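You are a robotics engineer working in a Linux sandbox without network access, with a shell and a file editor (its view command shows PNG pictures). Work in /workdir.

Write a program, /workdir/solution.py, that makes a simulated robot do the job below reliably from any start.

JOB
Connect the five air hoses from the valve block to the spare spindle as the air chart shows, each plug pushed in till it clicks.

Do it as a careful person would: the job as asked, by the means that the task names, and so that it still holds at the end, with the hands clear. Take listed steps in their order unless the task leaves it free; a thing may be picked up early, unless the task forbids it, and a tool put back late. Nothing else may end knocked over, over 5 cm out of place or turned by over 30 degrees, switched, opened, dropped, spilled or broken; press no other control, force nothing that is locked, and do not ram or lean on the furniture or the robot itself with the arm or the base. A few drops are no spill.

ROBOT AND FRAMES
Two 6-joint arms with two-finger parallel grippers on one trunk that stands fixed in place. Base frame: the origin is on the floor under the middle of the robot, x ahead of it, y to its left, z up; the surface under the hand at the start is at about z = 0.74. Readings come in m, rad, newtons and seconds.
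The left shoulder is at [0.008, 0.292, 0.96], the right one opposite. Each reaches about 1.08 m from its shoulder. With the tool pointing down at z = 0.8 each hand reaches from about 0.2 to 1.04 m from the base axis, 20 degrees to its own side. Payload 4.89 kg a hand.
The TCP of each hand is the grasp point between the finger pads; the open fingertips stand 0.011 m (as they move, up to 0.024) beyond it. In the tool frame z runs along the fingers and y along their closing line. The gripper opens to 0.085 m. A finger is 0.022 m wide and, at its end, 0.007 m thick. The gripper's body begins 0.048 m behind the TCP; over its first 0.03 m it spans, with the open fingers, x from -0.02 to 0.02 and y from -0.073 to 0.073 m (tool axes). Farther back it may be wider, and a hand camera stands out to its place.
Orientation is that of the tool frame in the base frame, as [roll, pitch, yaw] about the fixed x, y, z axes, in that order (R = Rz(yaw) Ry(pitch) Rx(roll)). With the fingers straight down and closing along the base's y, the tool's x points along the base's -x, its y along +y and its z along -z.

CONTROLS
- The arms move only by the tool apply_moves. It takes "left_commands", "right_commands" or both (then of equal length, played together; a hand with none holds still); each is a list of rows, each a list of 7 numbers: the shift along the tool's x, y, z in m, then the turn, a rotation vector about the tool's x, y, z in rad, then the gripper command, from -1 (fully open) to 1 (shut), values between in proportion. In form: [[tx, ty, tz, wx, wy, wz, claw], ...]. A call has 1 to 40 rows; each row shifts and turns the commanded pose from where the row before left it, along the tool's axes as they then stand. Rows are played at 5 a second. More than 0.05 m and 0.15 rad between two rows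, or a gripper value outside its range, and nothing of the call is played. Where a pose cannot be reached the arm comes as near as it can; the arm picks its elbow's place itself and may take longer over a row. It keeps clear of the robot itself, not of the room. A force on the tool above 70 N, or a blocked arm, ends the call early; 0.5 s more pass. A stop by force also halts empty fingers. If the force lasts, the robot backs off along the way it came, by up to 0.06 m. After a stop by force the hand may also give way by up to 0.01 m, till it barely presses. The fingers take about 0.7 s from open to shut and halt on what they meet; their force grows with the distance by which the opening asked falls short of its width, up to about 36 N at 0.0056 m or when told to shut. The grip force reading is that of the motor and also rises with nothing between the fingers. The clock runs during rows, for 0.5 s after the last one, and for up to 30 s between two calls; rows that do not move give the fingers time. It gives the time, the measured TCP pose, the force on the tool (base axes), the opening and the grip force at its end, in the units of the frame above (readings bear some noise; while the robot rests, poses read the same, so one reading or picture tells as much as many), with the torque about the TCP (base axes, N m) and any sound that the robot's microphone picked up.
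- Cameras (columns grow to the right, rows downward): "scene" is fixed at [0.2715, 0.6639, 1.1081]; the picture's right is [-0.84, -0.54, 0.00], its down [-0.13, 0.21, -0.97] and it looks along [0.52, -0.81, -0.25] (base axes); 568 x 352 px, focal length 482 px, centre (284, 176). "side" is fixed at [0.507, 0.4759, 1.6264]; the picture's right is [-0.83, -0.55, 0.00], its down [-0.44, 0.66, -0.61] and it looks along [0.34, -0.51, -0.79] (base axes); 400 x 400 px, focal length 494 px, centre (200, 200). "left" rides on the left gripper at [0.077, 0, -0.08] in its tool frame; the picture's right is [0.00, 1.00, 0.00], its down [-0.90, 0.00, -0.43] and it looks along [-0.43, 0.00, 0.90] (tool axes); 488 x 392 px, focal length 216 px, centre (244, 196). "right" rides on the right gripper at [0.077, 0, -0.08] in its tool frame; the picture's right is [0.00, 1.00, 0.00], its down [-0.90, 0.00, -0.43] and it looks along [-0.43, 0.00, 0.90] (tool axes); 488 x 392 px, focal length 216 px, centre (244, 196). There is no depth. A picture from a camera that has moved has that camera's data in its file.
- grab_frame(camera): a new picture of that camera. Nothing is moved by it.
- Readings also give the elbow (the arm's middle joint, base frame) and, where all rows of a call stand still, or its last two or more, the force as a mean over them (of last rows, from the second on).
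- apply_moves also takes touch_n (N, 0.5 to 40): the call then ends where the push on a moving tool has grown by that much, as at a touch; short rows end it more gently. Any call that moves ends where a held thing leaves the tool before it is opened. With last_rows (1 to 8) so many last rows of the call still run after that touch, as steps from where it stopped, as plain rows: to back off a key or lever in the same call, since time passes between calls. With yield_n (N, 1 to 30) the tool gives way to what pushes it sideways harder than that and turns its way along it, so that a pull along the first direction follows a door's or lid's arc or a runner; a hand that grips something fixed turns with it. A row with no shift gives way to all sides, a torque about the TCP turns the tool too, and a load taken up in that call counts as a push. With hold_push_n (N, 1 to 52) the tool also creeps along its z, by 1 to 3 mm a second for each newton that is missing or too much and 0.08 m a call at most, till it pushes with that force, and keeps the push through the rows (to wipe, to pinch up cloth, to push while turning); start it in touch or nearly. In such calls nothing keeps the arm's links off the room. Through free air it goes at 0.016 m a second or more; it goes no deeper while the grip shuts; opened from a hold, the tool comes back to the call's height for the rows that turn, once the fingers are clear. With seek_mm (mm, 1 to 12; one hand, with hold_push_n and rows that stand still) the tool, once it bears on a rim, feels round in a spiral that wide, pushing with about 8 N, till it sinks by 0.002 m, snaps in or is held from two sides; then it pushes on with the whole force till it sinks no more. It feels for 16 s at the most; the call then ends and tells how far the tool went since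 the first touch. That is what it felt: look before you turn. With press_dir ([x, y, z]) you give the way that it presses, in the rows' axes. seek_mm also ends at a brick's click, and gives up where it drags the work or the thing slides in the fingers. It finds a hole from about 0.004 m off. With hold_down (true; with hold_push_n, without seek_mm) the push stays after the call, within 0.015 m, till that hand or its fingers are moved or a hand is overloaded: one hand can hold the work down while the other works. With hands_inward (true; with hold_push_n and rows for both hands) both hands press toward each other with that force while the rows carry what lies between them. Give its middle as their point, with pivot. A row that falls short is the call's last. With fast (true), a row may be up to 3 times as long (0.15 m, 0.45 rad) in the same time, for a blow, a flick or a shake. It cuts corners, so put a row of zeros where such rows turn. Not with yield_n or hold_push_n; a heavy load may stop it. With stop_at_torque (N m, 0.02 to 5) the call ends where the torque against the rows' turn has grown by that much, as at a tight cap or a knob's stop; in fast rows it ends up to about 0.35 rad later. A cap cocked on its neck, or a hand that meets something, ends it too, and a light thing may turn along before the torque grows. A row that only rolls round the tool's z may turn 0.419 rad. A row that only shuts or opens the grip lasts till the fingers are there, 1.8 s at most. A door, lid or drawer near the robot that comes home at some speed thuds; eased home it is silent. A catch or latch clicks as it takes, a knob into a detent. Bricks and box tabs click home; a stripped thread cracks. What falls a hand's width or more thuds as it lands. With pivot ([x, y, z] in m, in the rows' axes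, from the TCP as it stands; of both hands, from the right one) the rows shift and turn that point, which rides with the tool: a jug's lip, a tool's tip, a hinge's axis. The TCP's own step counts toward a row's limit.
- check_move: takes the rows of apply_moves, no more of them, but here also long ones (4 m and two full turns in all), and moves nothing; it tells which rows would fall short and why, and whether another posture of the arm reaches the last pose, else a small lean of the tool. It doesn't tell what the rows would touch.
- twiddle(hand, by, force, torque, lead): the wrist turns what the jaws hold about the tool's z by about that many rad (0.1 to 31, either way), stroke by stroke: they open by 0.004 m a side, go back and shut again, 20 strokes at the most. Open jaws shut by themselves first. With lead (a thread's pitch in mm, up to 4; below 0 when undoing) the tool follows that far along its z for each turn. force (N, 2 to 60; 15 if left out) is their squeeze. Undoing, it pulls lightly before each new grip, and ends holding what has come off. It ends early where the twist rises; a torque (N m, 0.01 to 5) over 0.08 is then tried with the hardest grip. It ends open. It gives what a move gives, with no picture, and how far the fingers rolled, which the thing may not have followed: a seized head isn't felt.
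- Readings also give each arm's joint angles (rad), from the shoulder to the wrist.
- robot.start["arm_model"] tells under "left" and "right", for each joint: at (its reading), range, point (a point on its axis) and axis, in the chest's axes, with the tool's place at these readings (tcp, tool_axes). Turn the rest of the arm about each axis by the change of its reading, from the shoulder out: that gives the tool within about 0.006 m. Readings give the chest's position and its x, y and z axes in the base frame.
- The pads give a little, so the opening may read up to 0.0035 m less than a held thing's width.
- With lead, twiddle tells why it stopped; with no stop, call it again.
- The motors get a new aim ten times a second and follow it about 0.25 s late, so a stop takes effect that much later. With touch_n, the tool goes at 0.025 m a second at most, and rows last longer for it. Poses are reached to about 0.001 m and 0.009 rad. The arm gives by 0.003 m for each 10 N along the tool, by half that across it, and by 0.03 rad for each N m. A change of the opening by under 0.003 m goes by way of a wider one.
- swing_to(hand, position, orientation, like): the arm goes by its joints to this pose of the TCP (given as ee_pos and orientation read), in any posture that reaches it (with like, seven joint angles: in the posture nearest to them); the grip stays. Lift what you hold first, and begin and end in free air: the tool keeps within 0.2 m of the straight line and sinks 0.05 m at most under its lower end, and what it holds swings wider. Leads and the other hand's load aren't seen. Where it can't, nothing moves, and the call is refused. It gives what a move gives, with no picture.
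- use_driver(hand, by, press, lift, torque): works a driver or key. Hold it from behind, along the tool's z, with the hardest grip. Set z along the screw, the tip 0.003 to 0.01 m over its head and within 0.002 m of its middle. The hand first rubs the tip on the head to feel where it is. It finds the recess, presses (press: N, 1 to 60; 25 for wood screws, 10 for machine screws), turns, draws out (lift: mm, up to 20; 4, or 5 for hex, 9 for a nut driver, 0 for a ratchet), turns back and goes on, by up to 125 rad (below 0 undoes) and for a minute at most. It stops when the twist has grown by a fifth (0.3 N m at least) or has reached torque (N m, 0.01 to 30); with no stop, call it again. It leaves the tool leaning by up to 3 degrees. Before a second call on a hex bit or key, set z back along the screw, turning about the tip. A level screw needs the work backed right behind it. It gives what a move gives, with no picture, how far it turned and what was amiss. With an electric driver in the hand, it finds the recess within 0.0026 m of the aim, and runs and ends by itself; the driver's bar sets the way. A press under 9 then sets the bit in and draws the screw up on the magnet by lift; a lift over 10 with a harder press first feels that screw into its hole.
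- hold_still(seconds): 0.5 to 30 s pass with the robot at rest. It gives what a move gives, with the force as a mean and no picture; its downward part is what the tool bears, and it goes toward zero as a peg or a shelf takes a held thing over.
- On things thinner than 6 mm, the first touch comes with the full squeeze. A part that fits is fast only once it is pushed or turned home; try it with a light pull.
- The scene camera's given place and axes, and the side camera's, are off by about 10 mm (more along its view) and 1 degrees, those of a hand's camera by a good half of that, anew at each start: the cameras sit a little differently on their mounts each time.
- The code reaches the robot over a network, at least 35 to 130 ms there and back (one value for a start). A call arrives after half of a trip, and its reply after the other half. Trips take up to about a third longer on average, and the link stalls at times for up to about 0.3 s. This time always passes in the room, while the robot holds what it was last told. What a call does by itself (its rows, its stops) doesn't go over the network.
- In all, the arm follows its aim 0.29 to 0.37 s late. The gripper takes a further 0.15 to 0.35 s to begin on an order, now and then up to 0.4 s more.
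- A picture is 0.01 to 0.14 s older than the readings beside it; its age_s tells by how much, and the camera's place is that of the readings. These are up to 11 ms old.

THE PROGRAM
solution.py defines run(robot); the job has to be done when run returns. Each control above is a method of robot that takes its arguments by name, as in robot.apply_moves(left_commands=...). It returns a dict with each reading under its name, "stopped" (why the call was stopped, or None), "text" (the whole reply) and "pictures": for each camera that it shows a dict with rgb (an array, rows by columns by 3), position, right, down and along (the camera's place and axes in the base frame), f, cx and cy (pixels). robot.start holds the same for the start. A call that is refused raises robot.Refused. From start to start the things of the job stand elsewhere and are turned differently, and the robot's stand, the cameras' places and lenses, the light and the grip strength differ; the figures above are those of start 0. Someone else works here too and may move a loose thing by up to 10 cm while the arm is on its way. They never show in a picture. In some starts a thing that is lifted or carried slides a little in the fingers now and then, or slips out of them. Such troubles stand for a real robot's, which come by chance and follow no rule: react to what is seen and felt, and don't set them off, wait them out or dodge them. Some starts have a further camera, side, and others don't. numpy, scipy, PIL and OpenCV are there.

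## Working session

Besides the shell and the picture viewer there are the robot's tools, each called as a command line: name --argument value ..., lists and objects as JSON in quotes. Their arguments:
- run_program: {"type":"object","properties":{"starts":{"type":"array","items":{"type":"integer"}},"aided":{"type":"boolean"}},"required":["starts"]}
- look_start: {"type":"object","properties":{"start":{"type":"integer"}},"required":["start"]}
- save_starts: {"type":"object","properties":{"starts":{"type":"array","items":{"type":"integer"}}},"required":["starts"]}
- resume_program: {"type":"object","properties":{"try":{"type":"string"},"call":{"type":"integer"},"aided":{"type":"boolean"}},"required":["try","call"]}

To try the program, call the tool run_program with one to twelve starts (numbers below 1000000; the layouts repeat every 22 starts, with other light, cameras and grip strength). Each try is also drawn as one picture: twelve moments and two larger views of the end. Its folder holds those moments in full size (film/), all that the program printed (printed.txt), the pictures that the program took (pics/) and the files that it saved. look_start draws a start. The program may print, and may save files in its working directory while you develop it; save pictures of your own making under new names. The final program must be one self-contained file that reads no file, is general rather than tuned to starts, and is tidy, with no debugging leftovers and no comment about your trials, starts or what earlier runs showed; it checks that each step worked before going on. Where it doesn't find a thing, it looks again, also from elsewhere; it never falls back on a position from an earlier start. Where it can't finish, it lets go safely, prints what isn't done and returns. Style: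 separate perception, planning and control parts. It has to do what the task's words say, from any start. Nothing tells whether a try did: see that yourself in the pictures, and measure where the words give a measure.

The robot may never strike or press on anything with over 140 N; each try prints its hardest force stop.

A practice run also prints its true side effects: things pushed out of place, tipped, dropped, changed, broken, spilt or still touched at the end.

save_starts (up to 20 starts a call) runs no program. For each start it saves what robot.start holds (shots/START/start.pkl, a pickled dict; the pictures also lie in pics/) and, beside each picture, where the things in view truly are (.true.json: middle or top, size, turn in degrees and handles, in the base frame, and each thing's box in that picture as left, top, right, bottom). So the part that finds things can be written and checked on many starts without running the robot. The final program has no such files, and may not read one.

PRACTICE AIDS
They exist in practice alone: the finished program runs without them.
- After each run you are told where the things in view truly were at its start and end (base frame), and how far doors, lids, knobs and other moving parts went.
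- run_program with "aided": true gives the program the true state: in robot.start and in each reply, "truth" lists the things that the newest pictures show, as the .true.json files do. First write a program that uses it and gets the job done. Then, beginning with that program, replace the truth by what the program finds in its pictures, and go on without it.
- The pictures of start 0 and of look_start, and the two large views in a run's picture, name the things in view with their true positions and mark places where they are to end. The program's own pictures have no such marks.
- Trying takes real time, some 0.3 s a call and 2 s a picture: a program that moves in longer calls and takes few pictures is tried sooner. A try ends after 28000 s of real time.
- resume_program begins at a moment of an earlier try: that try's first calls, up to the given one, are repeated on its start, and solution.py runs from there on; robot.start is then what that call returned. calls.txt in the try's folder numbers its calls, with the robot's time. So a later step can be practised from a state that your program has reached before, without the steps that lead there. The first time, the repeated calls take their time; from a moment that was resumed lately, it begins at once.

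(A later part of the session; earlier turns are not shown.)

run_program --starts '[0,1,2,4,5,6,7,8,9,10,11]' --aided true

```text
start 0: the program ran to its end; ended at 27 s after 24 calls; force stops 0; side effects: none; picture: runs/008_start0/film.png
truly, at the start (base frame, m): green air hose middle [0.698, -0.087, 0.744]; green hose plug middle [0.765, 0.237, 0.748], turned 166.0 degrees; green hose plug middle [0.693, -0.417, 0.748], turned 8.0 degrees; blue air hose middle [0.66, -0.234, 0.744]; blue hose plug middle [0.68, 0.087, 0.748], turned -2.0 degrees; blue hose plug middle [0.637, -0.555, 0.748], turned 179.0 degrees; orange air hose middle [0.807, -0.29, 0.744]; orange hose plug middle [0.783, 0.04, 0.748], turned 174.0 degrees; orange hose plug middle [0.865, -0.617, 0.748], turned 10.0 degrees; red air hose middle [0.712, -0.098, 0.745]; red hose plug middle [0.705, 0.22, 0.748], turned 173.0 degrees; red hose plug middle [0.755, -0.415, 0.748], turned 5.0 degrees; yellow air hose middle [0.85, -0.065, 0.744]; yellow hose plug middle [0.89, 0.266, 0.748], turned -6.0 degrees; yellow hose plug middle [0.801, -0.394, 0.748], turned 179.0 degrees
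truly, at the end (base frame, m): green air hose middle [0.698, -0.087, 0.744]; green hose plug middle [0.765, 0.237, 0.748], turned 166.0 degrees; green hose plug middle [0.693, -0.417, 0.748], turned 8.0 degrees; blue air hose middle [0.66, -0.234, 0.744]; blue hose plug middle [0.68, 0.087, 0.748], turned -2.0 degrees; blue hose plug middle [0.637, -0.555, 0.748], turned 179.0 degrees; orange air hose middle [0.807, -0.29, 0.744]; orange hose plug middle [0.783, 0.04, 0.748], turned 174.0 degrees; orange hose plug middle [0.865, -0.617, 0.748], turned 10.0 degrees; red air hose middle [0.712, -0.098, 0.745]; red hose plug middle [0.705, 0.22, 0.748], turned 173.0 degrees; red hose plug middle [0.755, -0.415, 0.748], turned 5.0 degrees; yellow air hose middle [0.85, -0.065, 0.744]; yellow hose plug middle [0.89, 0.266, 0.748], turned -6.0 degrees; yellow hose plug middle [0.801, -0.394, 0.748], turned 179.0 degrees
   #1 t=2.0 l n=6 [0.7613, 0.1785, 1.0011] w 0.0851 F [0.1, -0.7, -0.2]  
   #1 t=2.0 r n=6 [0.7591, -0.2556, 1.0013] w 0.0852 F [-0.3, -0.6, -0.6]  
   #2 grab_frame {'camera': 'left'}
   #3 grab_frame {'camera': 'right'}
{'valve': (0.844, array([ 0.88 , -0.02 ,  0.782]), np.float64(0.0)), 'spindle': (0.929, array([ 0.878, -0.36 ,  0.782]), np.float64(0.0))}
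   #4 t=9.1 l n=7 [0.8109, -0.0189, 0.8784] w 0.0851 F [0.2, 0.6, -0.1]  
   #4 t=9.1 r n=7 [0.8134, -0.3628, 0.8758] w 0.0852 F [0.7, 0.6, -0.3]  
   #5 grab_frame {'camera': 'left'}
   #6 grab_frame {'camera': 'right'}
   #7 t=11.6 l n=8 [0.837, 0.0012, 0.888] w 0.0851 F [-0.6, 0.1, 0.3]  
   #7 t=11.6 r n=8 [0.8351, -0.3407, 0.8931] w 0.0852 F [-0.2, 0.3, -0.9]  
   #8 grab_frame {'camera': 'left'}
   #9 grab_frame {'camera': 'right'}
   #10 t=14.4 l n=9 [0.8634, -0.0604, 0.8889] w 0.0851 F [0.1, -0.4, 0.1]  
   #10 t=14.4 r n=9 [0.8592, -0.4013, 0.8922] w 0.0852 F [0.4, 0.0, -0.2]  
   #11 grab_frame {'camera': 'left'}
   #12 grab_frame {'camera': 'right'}
   #13 t=16.8 l n=7 [0.8603, 0.0222, 0.8905] w 0.0851 F [-0.1, -0.3, 0.0]  
   #13 t=16.8 r n=7 [0.8601, -0.3182, 0.8915] w 0.0852 F [-0.4, -0.2, 0.5]  
   #14 grab_frame {'camera': 'left'}
   #15 grab_frame {'camera': 'right'}
   #16 t=19.5 l n=9 [0.8386, -0.0399, 0.8896] w 0.0851 F [0.0, -0.7, -0.1]  
   #16 t=19.5 r n=9 [0.8344, -0.3835, 0.8905] w 0.0852 F [-0.1, 0.0, 0.4]  
   #17 grab_frame {'camera': 'left'}
   #18 grab_frame {'camera': 'right'}
calib 14 14 0.077 [ 0.0031  0.0006  0.0008 -0.0048 -0.0035  0.0029  0.8762 -0.015   0.782  -0.0005] [0.53 0.5  0.23 2.48 2.96 1.46 0.14 0.09 0.15 2.54]
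BLOCK left True [ 0.8762 -0.015   0.782 ] -0.0005137868932095656
calib 21 21 0.15 [ 0.0068  0.0017 -0.0037  0.0038 -0.0069 -0.0062  0.8759 -0.3549  0.7819 -0.0046] [0.62 0.53 0.22 2.5  3.42 1.88 0.12 0.08 0.14 3.16]
BLOCK right True [ 0.8759 -0.3549  0.7819] -0.004580251239055668
   #19 t=24.2 l n=10 [0.6992, 0.3318, 0.9976] w 0.0851 F [-0.2, -0.3, 0.0]  
   #19 t=24.2 r n=10 [0.9286, -0.1842, 1.0328] w 0.0852 F [0.5, 0.1, -1.0]  
   #20 grab_frame {'camera': 'right'}
   #21 grab_frame {'camera': 'left'}
   #22 t=26.7 l n=8 [0.7772, 0.1337, 0.9814] w 0.0851 F [-0.3, 0.2, -0.2]  
   #22 t=26.7 r n=8 [0.7735, -0.4766, 0.9796] w 0.0852 F [1.2, 0.2, 0.5]  
   #23 grab_frame {'camera': 'right'}
   #24 grab_frame {'camera': 'left'}
cpu 7.265071609

start 1: the program ran to its end; ended at 29 s after 24 calls; force stops 0; side effects: none; picture: runs/008_start1/film.png
truly, at the start (base frame, m): green air hose middle [0.658, -0.201, 0.744]; green hose plug middle [0.624, 0.131, 0.748], turned 7.0 degrees; green hose plug middle [0.691, -0.533, 0.748], turned -175.0 degrees; blue air hose middle [0.804, -0.049, 0.744]; blue hose plug middle [0.759, 0.269, 0.748], turned -171.0 degrees; blue hose plug middle [0.85, -0.368, 0.748], turned 7.0 degrees; orange air hose middle [0.695, -0.027, 0.744]; orange hose plug middle [0.65, 0.304, 0.748], turned 9.0 degrees; orange hose plug middle [0.739, -0.357, 0.748], turned -173.0 degrees; red air hose middle [0.781, -0.13, 0.745]; red hose plug middle [0.845, 0.181, 0.748], turned 157.0 degrees; red hose plug middle [0.774, -0.45, 0.748], turned 4.0 degrees; yellow air hose middle [0.849, -0.021, 0.745]; yellow hose plug middle [0.869, 0.31, 0.748], turned 173.0 degrees; yellow hose plug middle [0.785, -0.344, 0.748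], turned -26.0 degrees
truly, at the end (base frame, m): green air hose middle [0.658, -0.201, 0.744]; green hose plug middle [0.624, 0.131, 0.748], turned 7.0 degrees; green hose plug middle [0.691, -0.533, 0.748], turned -175.0 degrees; blue air hose middle [0.804, -0.049, 0.744]; blue hose plug middle [0.759, 0.269, 0.748], turned -171.0 degrees; blue hose plug middle [0.85, -0.368, 0.748], turned 7.0 degrees; orange air hose middle [0.695, -0.027, 0.744]; orange hose plug middle [0.65, 0.304, 0.748], turned 9.0 degrees; orange hose plug middle [0.739, -0.357, 0.748], turned -173.0 degrees; red air hose middle [0.781, -0.13, 0.745]; red hose plug middle [0.845, 0.181, 0.748], turned 157.0 degrees; red hose plug middle [0.774, -0.45, 0.748], turned 4.0 degrees; yellow air hose middle [0.849, -0.021, 0.745]; yellow hose plug middle [0.869, 0.31, 0.748], turned 173.0 degrees; yellow hose plug middle [0.785, -0.344, 0.748], turned -26.0 degrees; air chart middle [1.115, -0.009, 0.873], turned -87.0 degrees
   #1 t=2.0 l n=6 [0.7624, 0.181, 0.9989] w 0.085 F [-0.2, 0.7, 0.3]  
   #1 t=2.0 r n=6 [0.7595, -0.2601, 1.0004] w 0.0851 F [0.9, 0.0, -0.2]  
   #2 grab_frame {'camera': 'left'}
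   #3 grab_frame {'camera': 'right'}
{'valve': (0.812, array([0.88 , 0.038, 0.782]), np.float64(0.0)), 'spindle': (0.935, array([ 0.872, -0.3  ,  0.782]), np.float64(0.0))}
   #4 t=9.7 l n=6 [0.812, 0.037, 0.8778] w 0.085 F [-0.2, -0.9, 0.4]  
   #4 t=9.7 r n=6 [0.8056, -0.3, 0.8809] w 0.0851 F [0.2, 0.0, 0.7]  
   #5 grab_frame {'camera': 'left'}
   #6 grab_frame {'camera': 'right'}
   #7 t=12.3 l n=8 [0.8362, 0.0569, 0.8892] w 0.085 F [-0.5, -0.6, -0.3]  
   #7 t=12.3 r n=8 [0.8291, -0.279, 0.8895] w 0.0851 F [0.5, 0.3, -0.3]  
   #8 grab_frame {'camera': 'left'}
   #9 grab_frame {'camera': 'right'}
   #10 t=15.1 l n=9 [0.8608, -0.0002, 0.8906] w 0.085 F [-0.9, -0.3, 0.9]  
   #10 t=15.1 r n=9 [0.8536, -0.3437, 0.8903] w 0.0851 F [0.6, -0.1, -0.1]  
   #11 grab_frame {'camera': 'left'}
   #12 grab_frame {'camera': 'right'}
   #13 t=17.6 l n=7 [0.8612, 0.0742, 0.8905] w 0.085 F [0.5, -0.1, 0.4]  
   #13 t=17.6 r n=7 [0.8532, -0.2609, 0.8932] w 0.0851 F [-0.6, -0.4, 0.6]  
   #14 grab_frame {'camera': 'left'}
   #15 grab_frame {'camera': 'right'}
   #16 t=20.4 l n=9 [0.8364, 0.0178, 0.8885] w 0.085 F [0.1, 0.8, -0.4]  
   #16 t=20.4 r n=9 [0.8291, -0.3226, 0.8907] w 0.0851 F [-0.6, 0.2, -0.3]  
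   #17 grab_frame {'camera': 'left'}
   #18 grab_frame {'camera': 'right'}
calib 14 14 0.082 [-0.0004 -0.0001 -0.0056  0.0009 -0.0064  0.0049  0.8758  0.0347  0.7822 -0.001 ] [0.59 0.6  0.27 2.88 3.2  1.65 0.16 0.09 0.16 2.9 ]
BLOCK left True [0.8758 0.0347 0.7822] -0.0010218588343934205
calib 22 22 0.14 [-0.0015  0.0027  0.0083 -0.0023 -0.0112 -0.0029  0.8757 -0.305   0.7815 -0.0051] [0.5  0.43 0.2  2.06 2.94 1.67 0.12 0.08 0.14 2.88]
BLOCK right True [ 0.8757 -0.305   0.7815] -0.005070095760083901
   #19 t=25.6 l n=8 [0.7004, 0.3318, 0.9973] w 0.085 F [-0.9, 0.8, 0.7]  
   #19 t=25.6 r n=8 [0.9268, -0.133, 1.0288] w 0.0851 F [0.0, 0.4, -0.3]  
   #20 grab_frame {'camera': 'right'}
   #21 grab_frame {'camera': 'left'}
   #22 t=29.2 l n=8 [0.7739, 0.1829, 0.9873] w 0.085 F [0.9, 0.6, -0.1]  
   #22 t=29.2 r n=8 [0.7764, -0.4264, 0.9855] w 0.0851 F [0.1, -0.2, 0.3]  
   #23 grab_frame {'camera': 'right'}
   #24 grab_frame {'camera': 'left'}
cpu 8.07378603

start 2: the program ran to its end; ended at 27 s after 24 calls; force stops 0; side effects: none; picture: runs/008_start2/film.png
truly, at the start (base frame, m): green air hose middle [0.635, -0.057, 0.744]; green hose plug middle [0.625, 0.277, 0.748], turned 3.0 degrees; green hose plug middle [0.643, -0.39, 0.748], turned -179.0 degrees; blue air hose middle [0.704, 0.03, 0.744]; blue hose plug middle [0.709, 0.352, 0.748], turned 178.0 degrees; blue hose plug middle [0.701, -0.291, 0.748], turned 0.0 degrees; orange air hose middle [0.736, -0.084, 0.744]; orange hose plug middle [0.735, 0.249, 0.748], turned 1.0 degrees; orange hose plug middle [0.735, -0.418, 0.748], turned 179.0 degrees; red air hose middle [0.821, 0.016, 0.744]; red hose plug middle [0.797, 0.334, 0.748], turned 178.0 degrees; red hose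 plug middle [0.855, -0.302, 0.748], turned -1.0 degrees; yellow air hose middle [0.842, -0.094, 0.746]; yellow hose plug middle [0.855, 0.237, 0.748], turned -172.0 degrees; yellow hose plug middle [0.827, -0.425, 0.748], turned 5.0 degrees
truly, at the end (base frame, m): green air hose middle [0.635, -0.057, 0.744]; green hose plug middle [0.625, 0.277, 0.748], turned 3.0 degrees; green hose plug middle [0.643, -0.39, 0.748], turned -179.0 degrees; blue air hose middle [0.704, 0.03, 0.744]; blue hose plug middle [0.709, 0.352, 0.748], turned 178.0 degrees; blue hose plug middle [0.701, -0.291, 0.748], turned 0.0 degrees; orange air hose middle [0.736, -0.084, 0.744]; orange hose plug middle [0.735, 0.249, 0.748], turned 1.0 degrees; orange hose plug middle [0.735, -0.418, 0.748], turned 179.0 degrees; red air hose middle [0.821, 0.016, 0.744]; red hose plug middle [0.797, 0.334, 0.748], turned 178.0 degrees; red hose plug middle [0.855, -0.302, 0.748], turned -1.0 degrees; yellow air hose middle [0.842, -0.094, 0.746]; yellow hose plug middle [0.855, 0.237, 0.748], turned -172.0 degrees; yellow hose plug middle [0.827, -0.425, 0.748], turned 5.0 degrees; air chart middle [1.138, -0.184, 0.873], turned -80.0 degrees
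   #1 t=1.5 l n=4 [0.7587, 0.1816, 1.0004] w 0.0851 F [0.8, 0.6, 0.1]  
   #1 t=1.5 r n=4 [0.7597, -0.2601, 1.0014] w 0.0852 F [0.5, -0.3, 1.0]  
   #2 grab_frame {'camera': 'left'}
   #3 grab_frame {'camera': 'right'}
{'valve': (0.878, array([0.884, 0.09 , 0.782]), np.float64(0.0)), 'spindle': (0.93, array([ 0.882, -0.258,  0.782]), np.float64(0.0))}
   #4 t=7.5 l n=5 [0.8194, 0.0906, 0.8756] w 0.0851 F [0.4, 0.6, 0.0]  
   #4 t=7.5 r n=5 [0.8123, -0.2579, 0.8779] w 0.0852 F [0.4, 0.2, 0.3]  
   #5 grab_frame {'camera': 'left'}
   #6 grab_frame {'camera': 'right'}
   #7 t=10.2 l n=8 [0.8414, 0.1096, 0.891] w 0.0851 F [0.8, 0.0, 0.2]  
   #7 t=10.2 r n=8 [0.8403, -0.2378, 0.8899] w 0.0852 F [0.1, 0.6, -0.2]  
   #8 grab_frame {'camera': 'left'}
   #9 grab_frame {'camera': 'right'}
   #10 t=13.0 l n=9 [0.8658, 0.0517, 0.8908] w 0.0851 F [0.4, 0.1, 0.8]  
   #10 t=13.0 r n=9 [0.8633, -0.3001, 0.8909] w 0.0852 F [-0.1, 0.4, -0.6]  
   #11 grab_frame {'camera': 'left'}
   #12 grab_frame {'camera': 'right'}
   #13 t=15.3 l n=7 [0.8659, 0.1302, 0.8902] w 0.0851 F [-0.9, 0.9, -0.3]  
   #13 t=15.3 r n=7 [0.8632, -0.2179, 0.8926] w 0.0852 F [-0.4, -0.8, 0.4]  
   #14 grab_frame {'camera': 'left'}
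   #15 grab_frame {'camera': 'right'}
   #16 t=18.1 l n=9 [0.8421, 0.0702, 0.8898] w 0.0851 F [0.1, 0.4, 0.3]  
   #16 t=18.1 r n=9 [0.8372, -0.2778, 0.8888] w 0.0852 F [0.1, 1.3, -0.2]  
   #17 grab_frame {'camera': 'left'}
   #18 grab_frame {'camera': 'right'}
calib 21 21 0.155 [-0.0019 -0.0044  0.0066  0.0097 -0.0144  0.0027  0.8758  0.0853  0.7818 -0.0021] [0.53 0.48 0.17 2.39 3.01 1.64 0.12 0.07 0.13 2.81]
BLOCK left True [0.8758 0.0853 0.7818] -0.002080959092864625
calib 23 23 0.144 [ 0.0011 -0.0042  0.0058  0.0033  0.007  -0.0013  0.8759 -0.2554  0.7815 -0.0001] [0.49 0.43 0.16 2.09 2.85 1.66 0.1  0.1  0.12 3.  ]
BLOCK right True [ 0.8759 -0.2554  0.7815] -0.00010665673408974939
   #19 t=23.0 l n=8 [0.7014, 0.3298, 1.002] w 0.0851 F [-0.1, 0.2, 0.0]  
   #19 t=23.0 r n=8 [0.9261, -0.0869, 1.0335] w 0.0852 F [-0.5, 0.7, 0.0]  
   #20 grab_frame {'camera': 'right'}
   #21 grab_frame {'camera': 'left'}
   #22 t=26.4 l n=8 [0.776, 0.2358, 0.982] w 0.0851 F [-0.2, -0.2, -0.6]  
   #22 t=26.4 r n=8 [0.7774, -0.3728, 0.984] w 0.0852 F [0.0, -0.6, -0.1]  
   #23 grab_frame {'camera': 'right'}
   #24 grab_frame {'camera': 'left'}
cpu 8.257702438

start 4: the program ran to its end; ended at 26 s after 24 calls; force stops 0; side effects: none; picture: runs/008_start4/film.png
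truly, at the start (base frame, m): green air hose middle [0.672, -0.134, 0.744]; green hose plug middle [0.633, 0.196, 0.748], turned 7.0 degrees; green hose plug middle [0.721, -0.463, 0.748], turned -175.0 degrees; blue air hose middle [0.673, 0.07, 0.745]; blue hose plug middle [0.654, 0.39, 0.748], turned -178.0 degrees; blue hose plug middle [0.656, -0.247, 0.748], turned -31.0 degrees; orange air hose middle [0.712, -0.019, 0.744]; orange hose plug middle [0.704, 0.315, 0.748], turned 2.0 degrees; orange hose plug middle [0.719, -0.352, 0.748], turned -180.0 degrees; red air hose middle [0.788, 0.072, 0.744]; red hose plug middle [0.828, 0.39, 0.748], turned 174.0 degrees; red hose plug middle [0.692, -0.229, 0.754], turned -13.0 degrees; yellow air hose middle [0.814, -0.06, 0.744]; yellow hose plug middle [0.864, 0.27, 0.748], turned -8.0 degrees; yellow hose plug middle [0.76, -0.389, 0.748], turned 169.0 degrees
truly, at the end (base frame, m): green air hose middle [0.672, -0.134, 0.744]; green hose plug middle [0.633, 0.196, 0.748], turned 7.0 degrees; green hose plug middle [0.721, -0.463, 0.748], turned -175.0 degrees; blue air hose middle [0.673, 0.07, 0.745]; blue hose plug middle [0.654, 0.39, 0.748], turned -178.0 degrees; blue hose plug middle [0.656, -0.247, 0.748], turned -31.0 degrees; orange air hose middle [0.712, -0.019, 0.744]; orange hose plug middle [0.704, 0.315, 0.748], turned 2.0 degrees; orange hose plug middle [0.719, -0.352, 0.748], turned -180.0 degrees; red air hose middle [0.788, 0.072, 0.744]; red hose plug middle [0.828, 0.39, 0.748], turned 174.0 degrees; red hose plug middle [0.692, -0.229, 0.754], turned -13.0 degrees; yellow air hose middle [0.814, -0.06, 0.744]; yellow hose plug middle [0.864, 0.27, 0.748], turned -8.0 degrees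; yellow hose plug middle [0.76, -0.389, 0.748], turned 169.0 degrees; air chart middle [1.122, -0.154, 0.873], turned -88.0 degrees
   #1 t=2.2 l n=7 [0.7579, 0.181, 0.9996] w 0.0853 F [0.5, 0.3, 0.8]  
   #1 t=2.2 r n=7 [0.761, -0.2595, 0.998] w 0.085 F [-0.6, 0.0, 0.1]  
   #2 grab_frame {'camera': 'left'}
   #3 grab_frame {'camera': 'right'}
{'valve': (0.868, array([0.866, 0.136, 0.782]), np.float64(0.0)), 'spindle': (0.933, array([ 0.882, -0.206,  0.782]), np.float64(0.0))}
   #4 t=9.6 l n=5 [0.803, 0.1365, 0.8802] w 0.0853 F [-0.2, 0.0, 0.5]  
   #4 t=9.6 r n=5 [0.8117, -0.2048, 0.8799] w 0.085 F [-0.2, 0.3, 0.1]  
   #5 grab_frame {'camera': 'left'}
   #6 grab_frame {'camera': 'right'}
   #7 t=12.1 l n=8 [0.8224, 0.1559, 0.8875] w 0.0853 F [-0.2, -0.3, -0.9]  
   #7 t=12.1 r n=8 [0.8412, -0.1882, 0.8911] w 0.085 F [-0.2, 0.3, -0.4]  
   #8 grab_frame {'camera': 'left'}
   #9 grab_frame {'camera': 'right'}
   #10 t=14.8 l n=9 [0.8476, 0.0975, 0.8898] w 0.0853 F [0.6, -0.5, 0.1]  
   #10 t=14.8 r n=9 [0.8638, -0.2476, 0.8917] w 0.085 F [-0.7, -0.2, -0.6]  
   #11 grab_frame {'camera': 'left'}
   #12 grab_frame {'camera': 'right'}
   #13 t=16.9 l n=6 [0.8497, 0.1757, 0.8921] w 0.0853 F [-0.4, 0.8, 0.2]  
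   #13 t=16.9 r n=6 [0.8631, -0.1676, 0.8923] w 0.085 F [0.4, 0.0, 0.6]  
   #14 grab_frame {'camera': 'left'}
   #15 grab_frame {'camera': 'right'}
   #16 t=19.6 l n=9 [0.8229, 0.1162, 0.8895] w 0.0853 F [-0.4, -0.1, -0.1]  
   #16 t=19.6 r n=9 [0.8361, -0.2251, 0.889] w 0.085 F [-0.3, 0.5, -0.1]  
   #17 grab_frame {'camera': 'left'}
   #18 grab_frame {'camera': 'right'}
calib 18 18 0.183 [ 0.0003  0.0044  0.0068 -0.0137 -0.0044  0.0035  0.8755  0.135   0.7823 -0.0033] [0.58 0.61 0.24 3.04 3.33 1.66 0.13 0.11 0.14 3.09]
BLOCK left True [0.8755 0.135  0.7823] -0.0032963131147264258
calib 24 24 0.155 [-0.0002 -0.0024  0.0015  0.0024  0.0046  0.0114  0.8758 -0.2049  0.7816 -0.0019] [0.49 0.43 0.17 2.05 2.73 1.61 0.11 0.08 0.13 2.84]
BLOCK right True [ 0.8758 -0.2049  0.7816] -0.0019050592405669903
   #19 t=23.6 l n=7 [0.7004, 0.3324, 1.0006] w 0.0853 F [0.8, 0.7, -0.5]  
   #19 t=23.6 r n=7 [0.9231, -0.0337, 1.0315] w 0.085 F [0.4, -0.4, 0.7]  
   #20 grab_frame {'camera': 'right'}
   #21 grab_frame {'camera': 'left'}
   #22 t=26.2 l n=8 [0.7736, 0.2865, 0.9846] w 0.0853 F [-0.1, -0.2, 0.5]  
   #22 t=26.2 r n=8 [0.7787, -0.3297, 0.9784] w 0.085 F [0.7, 0.0, 0.2]  
   #23 grab_frame {'camera': 'right'}
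   #24 grab_frame {'camera': 'left'}
cpu 7.874491978

start 5: the program ran to its end; ended at 26 s after 24 calls; force stops 0; side effects: none; picture: runs/008_start5/film.png
truly, at the start (base frame, m): green air hose middle [0.662, -0.16, 0.744]; green hose plug middle [0.642, 0.173, 0.748], turned 4.0 degrees; green hose plug middle [0.68, -0.493, 0.748], turned -178.0 degrees; blue air hose middle [0.681, -0.055, 0.744]; blue hose plug middle [0.675, 0.266, 0.748], turned -180.0 degrees; blue hose plug middle [0.689, -0.377, 0.748], turned 2.0 degrees; orange air hose middle [0.741, -0.054, 0.745]; orange hose plug middle [0.779, 0.276, 0.748], turned -15.0 degrees; orange hose plug middle [0.724, -0.387, 0.748], turned 177.0 degrees; red air hose middle [0.766, -0.133, 0.744]; red hose plug middle [0.791, 0.186, 0.748], turned 171.0 degrees; red hose plug middle [0.764, -0.454, 0.748], turned -1.0 degrees; yellow air hose middle [0.779, 0.032, 0.745]; yellow hose plug middle [0.729, 0.362, 0.748], turned -174.0 degrees; yellow hose plug middle [0.818, -0.298, 0.748], turned 4.0 degrees
truly, at the end (base frame, m): green air hose middle [0.662, -0.16, 0.744]; green hose plug middle [0.642, 0.173, 0.748], turned 4.0 degrees; green hose plug middle [0.68, -0.493, 0.748], turned -178.0 degrees; blue air hose middle [0.681, -0.055, 0.744]; blue hose plug middle [0.675, 0.266, 0.748], turned -180.0 degrees; blue hose plug middle [0.689, -0.377, 0.748], turned 2.0 degrees; orange air hose middle [0.741, -0.054, 0.745]; orange hose plug middle [0.779, 0.276, 0.748], turned -15.0 degrees; orange hose plug middle [0.724, -0.387, 0.748], turned 177.0 degrees; red air hose middle [0.766, -0.133, 0.744]; red hose plug middle [0.791, 0.186, 0.748], turned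 171.0 degrees; red hose plug middle [0.764, -0.454, 0.748], turned -1.0 degrees; yellow air hose middle [0.779, 0.032, 0.745]; yellow hose plug middle [0.729, 0.362, 0.748], turned -174.0 degrees; yellow hose plug middle [0.818, -0.298, 0.748], turned 4.0 degrees
   #1 t=1.8 l n=5 [0.7572, 0.1777, 0.9985] w 0.0852 F [0.7, 0.8, -0.1]  
   #1 t=1.8 r n=5 [0.7614, -0.2597, 1.0003] w 0.085 F [-0.2, -0.2, -0.2]  
   #2 grab_frame {'camera': 'left'}
   #3 grab_frame {'camera': 'right'}
{'valve': (0.718, array([0.866, 0.096, 0.782]), np.float64(0.0)), 'spindle': (0.918, array([ 0.88 , -0.256,  0.782]), np.float64(0.0))}
   #4 t=8.7 l n=5 [0.8002, 0.0955, 0.8809] w 0.0852 F [-0.3, -0.2, -0.7]  
   #4 t=8.7 r n=5 [0.814, -0.2529, 0.88] w 0.085 F [-0.2, 0.1, 0.3]  
   #5 grab_frame {'camera': 'left'}
   #6 grab_frame {'camera': 'right'}
   #7 t=11.1 l n=8 [0.8262, 0.1182, 0.8886] w 0.0852 F [0.0, 0.6, 0.0]  
   #7 t=11.1 r n=8 [0.835, -0.2376, 0.8898] w 0.085 F [-1.1, -0.7, 0.2]  
   #8 grab_frame {'camera': 'left'}
   #9 grab_frame {'camera': 'right'}
   #10 t=13.8 l n=9 [0.8473, 0.0559, 0.8897] w 0.0852 F [-0.1, -0.8, 0.3]  
   #10 t=13.8 r n=9 [0.8603, -0.2947, 0.8905] w 0.085 F [0.5, -0.7, -0.7]  
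   #11 grab_frame {'camera': 'left'}
   #12 grab_frame {'camera': 'right'}
   #13 t=16.0 l n=6 [0.8455, 0.1357, 0.8923] w 0.0852 F [0.2, -1.1, 0.1]  
   #13 t=16.0 r n=6 [0.8623, -0.217, 0.8935] w 0.085 F [-0.4, -0.1, 0.1]  
   #14 grab_frame {'camera': 'left'}
   #15 grab_frame {'camera': 'right'}
   #16 t=18.6 l n=9 [0.8253, 0.0745, 0.8902] w 0.0852 F [-0.9, -0.5, 0.0]  
   #16 t=18.6 r n=9 [0.8383, -0.2756, 0.8889] w 0.085 F [-0.9, 1.0, 0.4]  
   #17 grab_frame {'camera': 'left'}
   #18 grab_frame {'camera': 'right'}
calib 22 22 0.132 [-0.0026  0.0072 -0.0085 -0.0059 -0.0127 -0.0002  0.876   0.085   0.7819 -0.0015] [0.69 0.51 0.2  2.19 3.7  2.26 0.14 0.09 0.18 3.75]
BLOCK left True [0.876  0.085  0.7819] -0.0015175848984002877
calib 25 25 0.116 [ 0.0007 -0.0005  0.0071  0.0024  0.003  -0.0026  0.8754 -0.255   0.7823 -0.0005] [0.47 0.34 0.16 1.61 2.75 1.63 0.1  0.07 0.12 2.85]
BLOCK right True [ 0.8754 -0.255   0.7823] -0.00045269173279784196
   #19 t=22.9 l n=7 [0.7002, 0.3297, 0.9988] w 0.0852 F [0.1, 0.1, -0.7]  
   #19 t=22.9 r n=7 [0.9244, -0.0817, 1.0325] w 0.085 F [0.9, 0.1, 0.3]  
   #20 grab_frame {'camera': 'right'}
   #21 grab_frame {'camera': 'left'}
   #22 t=25.4 l n=8 [0.776, 0.2345, 0.9826] w 0.0852 F [0.6, 0.2, -1.4]  
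   #22 t=25.4 r n=8 [0.7782, -0.3775, 0.9797] w 0.085 F [0.0, 1.2, 0.2]  
   #23 grab_frame {'camera': 'right'}
   #24 grab_frame {'camera': 'left'}
cpu 7.891424863

start 6: the program ran to its end; ended at 27 s after 24 calls; force stops 0; side effects: none; picture: runs/008_start6/film.png
truly, at the start (base frame, m): green air hose middle [0.637, -0.005, 0.744]; green hose plug middle [0.653, 0.328, 0.748], turned -2.0 degrees; green hose plug middle [0.619, -0.338, 0.748], turned 176.0 degrees; blue air hose middle [0.672, -0.043, 0.744]; blue hose plug middle [0.686, 0.278, 0.748], turned 0.0 degrees; blue hose plug middle [0.654, -0.364, 0.748], turned 176.0 degrees; orange air hose middle [0.709, 0.022, 0.744]; orange hose plug middle [0.701, 0.355, 0.748], turned -176.0 degrees; orange hose plug middle [0.717, -0.311, 0.748], turned 2.0 degrees; red air hose middle [0.763, -0.028, 0.746]; red hose plug middle [0.79, 0.292, 0.748], turned 175.0 degrees; red hose plug middle [0.784, -0.346, 0.748], turned 11.0 degrees; yellow air hose middle [0.771, 0.076, 0.744]; yellow hose plug middle [0.751, 0.402, 0.748], turned -11.0 degrees; yellow hose plug middle [0.792, -0.25, 0.748], turned 170.0 degrees
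truly, at the end (base frame, m): green air hose middle [0.637, -0.005, 0.744]; green hose plug middle [0.653, 0.328, 0.748], turned -2.0 degrees; green hose plug middle [0.619, -0.338, 0.748], turned 176.0 degrees; blue air hose middle [0.672, -0.043, 0.744]; blue hose plug middle [0.686, 0.278, 0.748], turned 0.0 degrees; blue hose plug middle [0.654, -0.364, 0.748], turned 176.0 degrees; orange air hose middle [0.709, 0.022, 0.744]; orange hose plug middle [0.701, 0.355, 0.748], turned -176.0 degrees; orange hose plug middle [0.717, -0.311, 0.748], turned 2.0 degrees; red air hose middle [0.763, -0.028, 0.746]; red hose plug middle [0.79, 0.292, 0.748], turned 175.0 degrees; red hose plug middle [0.784, -0.346, 0.748], turned 11.0 degrees; yellow air hose middle [0.771, 0.076, 0.744]; yellow hose plug middle [0.751, 0.402, 0.748], turned -11.0 degrees; yellow hose plug middle [0.792, -0.25, 0.748], turned 170.0 degrees
   #1 t=1.9 l n=6 [0.76, 0.179, 1.0026] w 0.0851 F [0.1, -0.6, 0.6]  
   #1 t=1.9 r n=6 [0.7575, -0.2615, 1.0006] w 0.0848 F [0.3, 0.2, 0.5]  
   #2 grab_frame {'camera': 'left'}
   #3 grab_frame {'camera': 'right'}
{'valve': (0.823, array([0.876, 0.18 , 0.782]), np.float64(0.0)), 'spindle': (0.929, array([ 0.876, -0.146,  0.782]), np.float64(0.0))}
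   #4 t=7.5 l n=5 [0.8105, 0.1802, 0.878] w 0.0851 F [0.4, -0.1, 0.2]  
   #4 t=7.5 r n=5 [0.8098, -0.1434, 0.8796] w 0.0848 F [-0.5, 0.5, 0.0]  
   #5 grab_frame {'camera': 'left'}
   #6 grab_frame {'camera': 'right'}
   #7 t=10.1 l n=8 [0.8327, 0.1999, 0.8872] w 0.0851 F [-0.3, -0.4, 1.0]  
   #7 t=10.1 r n=8 [0.8342, -0.1249, 0.8903] w 0.0848 F [0.4, 0.2, 0.1]  
   #8 grab_frame {'camera': 'left'}
   #9 grab_frame {'camera': 'right'}
   #10 t=12.9 l n=9 [0.857, 0.1401, 0.8897] w 0.0851 F [-0.1, -0.1, -1.1]  
   #10 t=12.9 r n=9 [0.8598, -0.1865, 0.8922] w 0.0848 F [-0.1, 0.3, 0.1]  
   #11 grab_frame {'camera': 'left'}
   #12 grab_frame {'camera': 'right'}
   #13 t=15.1 l n=6 [0.8579, 0.2202, 0.8909] w 0.0851 F [0.2, 0.3, 0.3]  
   #13 t=15.1 r n=6 [0.8588, -0.1062, 0.8926] w 0.0848 F [-0.2, -0.1, 0.1]  
   #14 grab_frame {'camera': 'left'}
   #15 grab_frame {'camera': 'right'}
   #16 t=17.9 l n=9 [0.8315, 0.1588, 0.8885] w 0.0851 F [-1.0, 0.1, 0.0]  
   #16 t=17.9 r n=9 [0.8328, -0.1664, 0.8901] w 0.0848 F [1.0, 0.3, 0.9]  
   #17 grab_frame {'camera': 'left'}
   #18 grab_frame {'camera': 'right'}
calib 22 22 0.127 [ 0.0016  0.0004 -0.0094 -0.0052  0.0073  0.0059  0.876   0.185   0.7815 -0.0012] [0.67 0.48 0.2  2.17 3.65 2.25 0.13 0.09 0.15 3.69]
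BLOCK left True [0.876  0.185  0.7815] -0.001171331598515791
calib 24 23 0.153 [-0.0046  0.0015  0.0044 -0.0031 -0.0081 -0.0001  0.8753 -0.1548  0.782  -0.0047] [0.65 0.43 0.18 1.97 3.8  2.39 0.12 0.07 0.17 4.02]
BLOCK right True [ 0.8753 -0.1548  0.782 ] -0.004705857894119872
   #19 t=23.5 l n=7 [0.6995, 0.33, 0.9999] w 0.0851 F [-0.1, 0.9, -0.4]  
   #19 t=23.5 r n=7 [0.9279, 0.0147, 1.0312] w 0.0848 F [-0.3, 0.0, -0.4]  
   #20 grab_frame {'camera': 'right'}
   #21 grab_frame {'camera': 'left'}
   #22 t=26.9 l n=8 [0.7756, 0.3362, 0.9812] w 0.0851 F [-0.1, -0.3, -0.6]  
   #22 t=26.9 r n=8 [0.7729, -0.2754, 0.9854] w 0.0848 F [-0.4, -0.7, -0.5]  
   #23 grab_frame {'camera': 'right'}
   #24 grab_frame {'camera': 'left'}
cpu 7.641737149

start 7: the program ran to its end; ended at 26 s after 24 calls; force stops 0; side effects: none; picture: runs/008_start7/film.png
truly, at the start (base frame, m): green air hose middle [0.638, -0.107, 0.744]; green hose plug middle [0.628, 0.226, 0.748], turned 7.0 degrees; green hose plug middle [0.632, -0.441, 0.748], turned 178.0 degrees; blue air hose middle [0.673, -0.09, 0.744]; blue hose plug middle [0.699, 0.229, 0.748], turned 173.0 degrees; blue hose plug middle [0.676, -0.411, 0.748], turned 0.0 degrees; orange air hose middle [0.855, -0.008, 0.744]; orange hose plug middle [0.851, 0.325, 0.748], turned 1.0 degrees; orange hose plug middle [0.856, -0.342, 0.748], turned 180.0 degrees; red air hose middle [0.709, -0.002, 0.746]; red hose plug middle [0.646, 0.312, 0.748], turned -173.0 degrees; red hose plug middle [0.768, -0.317, 0.748], turned 7.0 degrees; yellow air hose middle [0.763, -0.089, 0.744]; yellow hose plug middle [0.768, 0.244, 0.748], turned 0.0 degrees; yellow hose plug middle [0.756, -0.423, 0.748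], turned 178.0 degrees
truly, at the end (base frame, m): green air hose middle [0.638, -0.107, 0.744]; green hose plug middle [0.628, 0.226, 0.748], turned 7.0 degrees; green hose plug middle [0.632, -0.441, 0.748], turned 178.0 degrees; blue air hose middle [0.673, -0.09, 0.744]; blue hose plug middle [0.699, 0.229, 0.748], turned 173.0 degrees; blue hose plug middle [0.676, -0.411, 0.748], turned 0.0 degrees; orange air hose middle [0.855, -0.008, 0.744]; orange hose plug middle [0.851, 0.325, 0.748], turned 1.0 degrees; orange hose plug middle [0.856, -0.342, 0.748], turned 180.0 degrees; red air hose middle [0.709, -0.002, 0.746]; red hose plug middle [0.646, 0.312, 0.748], turned -173.0 degrees; red hose plug middle [0.768, -0.317, 0.748], turned 7.0 degrees; yellow air hose middle [0.763, -0.089, 0.744]; yellow hose plug middle [0.768, 0.244, 0.748], turned 0.0 degrees; yellow hose plug middle [0.756, -0.423, 0.748], turned 178.0 degrees
   #1 t=1.9 l n=6 [0.7595, 0.1801, 1.001] w 0.0852 F [-0.2, 1.1, -0.3]  
   #1 t=1.9 r n=6 [0.7616, -0.2596, 1.0002] w 0.0852 F [0.2, -0.6, 0.4]  
   #2 grab_frame {'camera': 'left'}
   #3 grab_frame {'camera': 'right'}
{'valve': (0.879, array([0.884, 0.08 , 0.782]), np.float64(0.0)), 'spindle': (0.942, array([ 0.878, -0.254,  0.782]), np.float64(0.0))}
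   #4 t=8.6 l n=5 [0.8191, 0.0795, 0.8782] w 0.0852 F [-0.7, 0.8, 0.2]  
   #4 t=8.6 r n=5 [0.8091, -0.2533, 0.8802] w 0.0852 F [0.3, 0.3, 0.0]  
   #5 grab_frame {'camera': 'left'}
   #6 grab_frame {'camera': 'right'}
   #7 t=11.0 l n=8 [0.8431, 0.1004, 0.8897] w 0.0852 F [-0.7, -0.2, 0.0]  
   #7 t=11.0 r n=8 [0.8344, -0.2324, 0.8893] w 0.0852 F [1.1, -0.1, 0.5]  
   #8 grab_frame {'camera': 'left'}
   #9 grab_frame {'camera': 'right'}
   #10 t=13.7 l n=9 [0.8669, 0.0395, 0.8909] w 0.0852 F [1.1, 0.0, 0.6]  
   #10 t=13.7 r n=9 [0.8601, -0.2938, 0.893] w 0.0852 F [0.1, 0.0, -0.3]  
   #11 grab_frame {'camera': 'left'}
   #12 grab_frame {'camera': 'right'}
   #13 t=16.0 l n=7 [0.8672, 0.1197, 0.8905] w 0.0852 F [-0.9, -0.4, -0.2]  
   #13 t=16.0 r n=7 [0.8595, -0.2127, 0.8911] w 0.0852 F [-0.1, -0.2, -0.4]  
   #14 grab_frame {'camera': 'left'}
   #15 grab_frame {'camera': 'right'}
   #16 t=18.8 l n=9 [0.8414, 0.0581, 0.89] w 0.0852 F [0.0, -0.1, 0.4]  
   #16 t=18.8 r n=9 [0.8352, -0.2738, 0.89] w 0.0852 F [0.4, 0.1, -0.9]  
   #17 grab_frame {'camera': 'left'}
   #18 grab_frame {'camera': 'right'}
calib 21 21 0.113 [ 0.0011 -0.0064 -0.0007 -0.0008  0.0077 -0.0077  0.8762  0.0849  0.7818  0.0022] [0.55 0.43 0.16 2.05 3.02 1.65 0.11 0.07 0.13 2.74]
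BLOCK left True [0.8762 0.0849 0.7818] 0.002158533195081113
calib 23 23 0.198 [ 0.0012 -0.0006 -0.007  -0.0023 -0.0098  0.003   0.8757 -0.2549  0.7815 -0.0007] [0.61 0.48 0.21 2.09 3.18 1.52 0.15 0.08 0.14 2.74]
BLOCK right True [ 0.8757 -0.2549  0.7815] -0.0007391944214810894
   #19 t=23.3 l n=8 [0.7004, 0.3301, 0.9993] w 0.0852 F [0.2, -0.8, -0.6]  
   #19 t=23.3 r n=8 [0.9267, -0.0857, 1.0327] w 0.0852 F [-0.4, -0.5, -0.1]  
   #20 grab_frame {'camera': 'right'}
   #21 grab_frame {'camera': 'left'}
   #22 t=25.7 l n=8 [0.7753, 0.2344, 0.9805] w 0.0852 F [0.1, 0.3, -0.2]  
   #22 t=25.7 r n=8 [0.7769, -0.3736, 0.9836] w 0.0852 F [0.0, 0.5, -0.1]  
   #23 grab_frame {'camera': 'right'}
   #24 grab_frame {'camera': 'left'}
cpu 7.968253622

start 8: the program ran to its end; ended at 25 s after 24 calls; force stops 0; side effects: none; picture: runs/008_start8/film.png
truly, at the start (base frame, m): green air hose middle [0.638, -0.069, 0.744]; green hose plug middle [0.643, 0.264, 0.748], turned 0.0 degrees; green hose plug middle [0.631, -0.403, 0.748], turned 178.0 degrees; blue air hose middle [0.68, -0.035, 0.744]; blue hose plug middle [0.689, 0.287, 0.748], turned 150.0 degrees; blue hose plug middle [0.67, -0.356, 0.748], turned 7.0 degrees; orange air hose middle [0.86, -0.202, 0.744]; orange hose plug middle [0.841, 0.131, 0.748], turned 0.0 degrees; orange hose plug middle [0.877, -0.534, 0.748], turned -178.0 degrees; red air hose middle [0.804, -0.101, 0.744]; red hose plug middle [0.756, 0.217, 0.748], turned 10.0 degrees; red hose plug middle [0.844, -0.419, 0.748], turned -177.0 degrees; yellow air hose middle [0.851, 0.014, 0.746]; yellow hose plug middle [0.891, 0.345, 0.748], turned -3.0 degrees; yellow hose plug middle [0.801, -0.316, 0.748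], turned 172.0 degrees
truly, at the end (base frame, m): green air hose middle [0.638, -0.069, 0.744]; green hose plug middle [0.643, 0.264, 0.748], turned 0.0 degrees; green hose plug middle [0.631, -0.403, 0.748], turned 178.0 degrees; blue air hose middle [0.68, -0.035, 0.744]; blue hose plug middle [0.689, 0.287, 0.748], turned 150.0 degrees; blue hose plug middle [0.67, -0.356, 0.748], turned 7.0 degrees; orange air hose middle [0.86, -0.202, 0.744]; orange hose plug middle [0.841, 0.131, 0.748], turned 0.0 degrees; orange hose plug middle [0.877, -0.534, 0.748], turned -178.0 degrees; red air hose middle [0.804, -0.101, 0.744]; red hose plug middle [0.756, 0.217, 0.748], turned 10.0 degrees; red hose plug middle [0.844, -0.419, 0.748], turned -177.0 degrees; yellow air hose middle [0.851, 0.014, 0.746]; yellow hose plug middle [0.891, 0.345, 0.748], turned -3.0 degrees; yellow hose plug middle [0.801, -0.316, 0.748], turned 172.0 degrees
   #1 t=1.9 l n=5 [0.761, 0.1802, 1.0016] w 0.0852 F [0.3, 0.0, -0.3]  
   #1 t=1.9 r n=5 [0.7597, -0.2609, 1.0004] w 0.0853 F [0.1, -0.3, 0.2]  
   #2 grab_frame {'camera': 'left'}
   #3 grab_frame {'camera': 'right'}
{'valve': (0.813, array([0.884, 0.088, 0.782]), np.float64(0.0)), 'spindle': (0.939, array([ 0.88 , -0.256,  0.782]), np.float64(0.0))}
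   #4 t=7.9 l n=5 [0.8158, 0.0881, 0.8778] w 0.0852 F [-0.1, 0.5, -0.3]  
   #4 t=7.9 r n=5 [0.8146, -0.2546, 0.8807] w 0.0853 F [0.3, -0.2, 0.2]  
   #5 grab_frame {'camera': 'left'}
   #6 grab_frame {'camera': 'right'}
   #7 t=10.4 l n=8 [0.8425, 0.1059, 0.8878] w 0.0852 F [0.3, 0.6, 0.5]  
   #7 t=10.4 r n=8 [0.8378, -0.2356, 0.8899] w 0.0853 F [0.2, -0.4, 0.3]  
   #8 grab_frame {'camera': 'left'}
   #9 grab_frame {'camera': 'right'}
   #10 t=13.2 l n=9 [0.864, 0.0476, 0.8906] w 0.0852 F [0.7, 0.0, 0.1]  
   #10 t=13.2 r n=9 [0.8625, -0.2964, 0.8911] w 0.0853 F [0.0, -0.3, 0.3]  
   #11 grab_frame {'camera': 'left'}
   #12 grab_frame {'camera': 'right'}
   #13 t=15.3 l n=6 [0.8651, 0.1282, 0.8902] w 0.0852 F [-0.3, 0.7, 0.1]  
   #13 t=15.3 r n=6 [0.8617, -0.2167, 0.8921] w 0.0853 F [-0.2, -0.1, 0.2]  
   #14 grab_frame {'camera': 'left'}
   #15 grab_frame {'camera': 'right'}
   #16 t=18.0 l n=9 [0.8415, 0.0667, 0.8889] w 0.0852 F [0.5, -0.4, -0.5]  
   #16 t=18.0 r n=9 [0.8376, -0.2763, 0.8894] w 0.0853 F [0.2, -0.6, -0.7]  
   #17 grab_frame {'camera': 'left'}
   #18 grab_frame {'camera': 'right'}
calib 20 20 0.066 [-0.0027 -0.0022 -0.0128  0.0068  0.0056 -0.0014  0.8757  0.0849  0.7819  0.0016] [0.55 0.52 0.2  2.43 2.88 1.46 0.11 0.07 0.12 2.55]
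BLOCK left True [0.8757 0.0849 0.7819] 0.0015512981174004097
calib 25 25 0.122 [ 0.0022 -0.0021 -0.008  -0.0035 -0.0049 -0.0004  0.8756 -0.255   0.7821 -0.0012] [0.47 0.39 0.15 1.69 2.5  1.64 0.1  0.08 0.11 2.75]
BLOCK right True [ 0.8756 -0.255   0.7821] -0.0012488035224147629
   #19 t=22.6 l n=8 [0.7026, 0.3324, 1.0004] w 0.0852 F [-0.7, -0.1, 0.5]  
   #19 t=22.6 r n=8 [0.9268, -0.0862, 1.0307] w 0.0853 F [1.2, -0.3, -0.3]  
   #20 grab_frame {'camera': 'right'}
   #21 grab_frame {'camera': 'left'}
   #22 t=25.2 l n=8 [0.7758, 0.2322, 0.9827] w 0.0852 F [-0.3, 0.8, 0.2]  
   #22 t=25.2 r n=8 [0.773, -0.3763, 0.982] w 0.0853 F [-0.4, -1.2, -0.1]  
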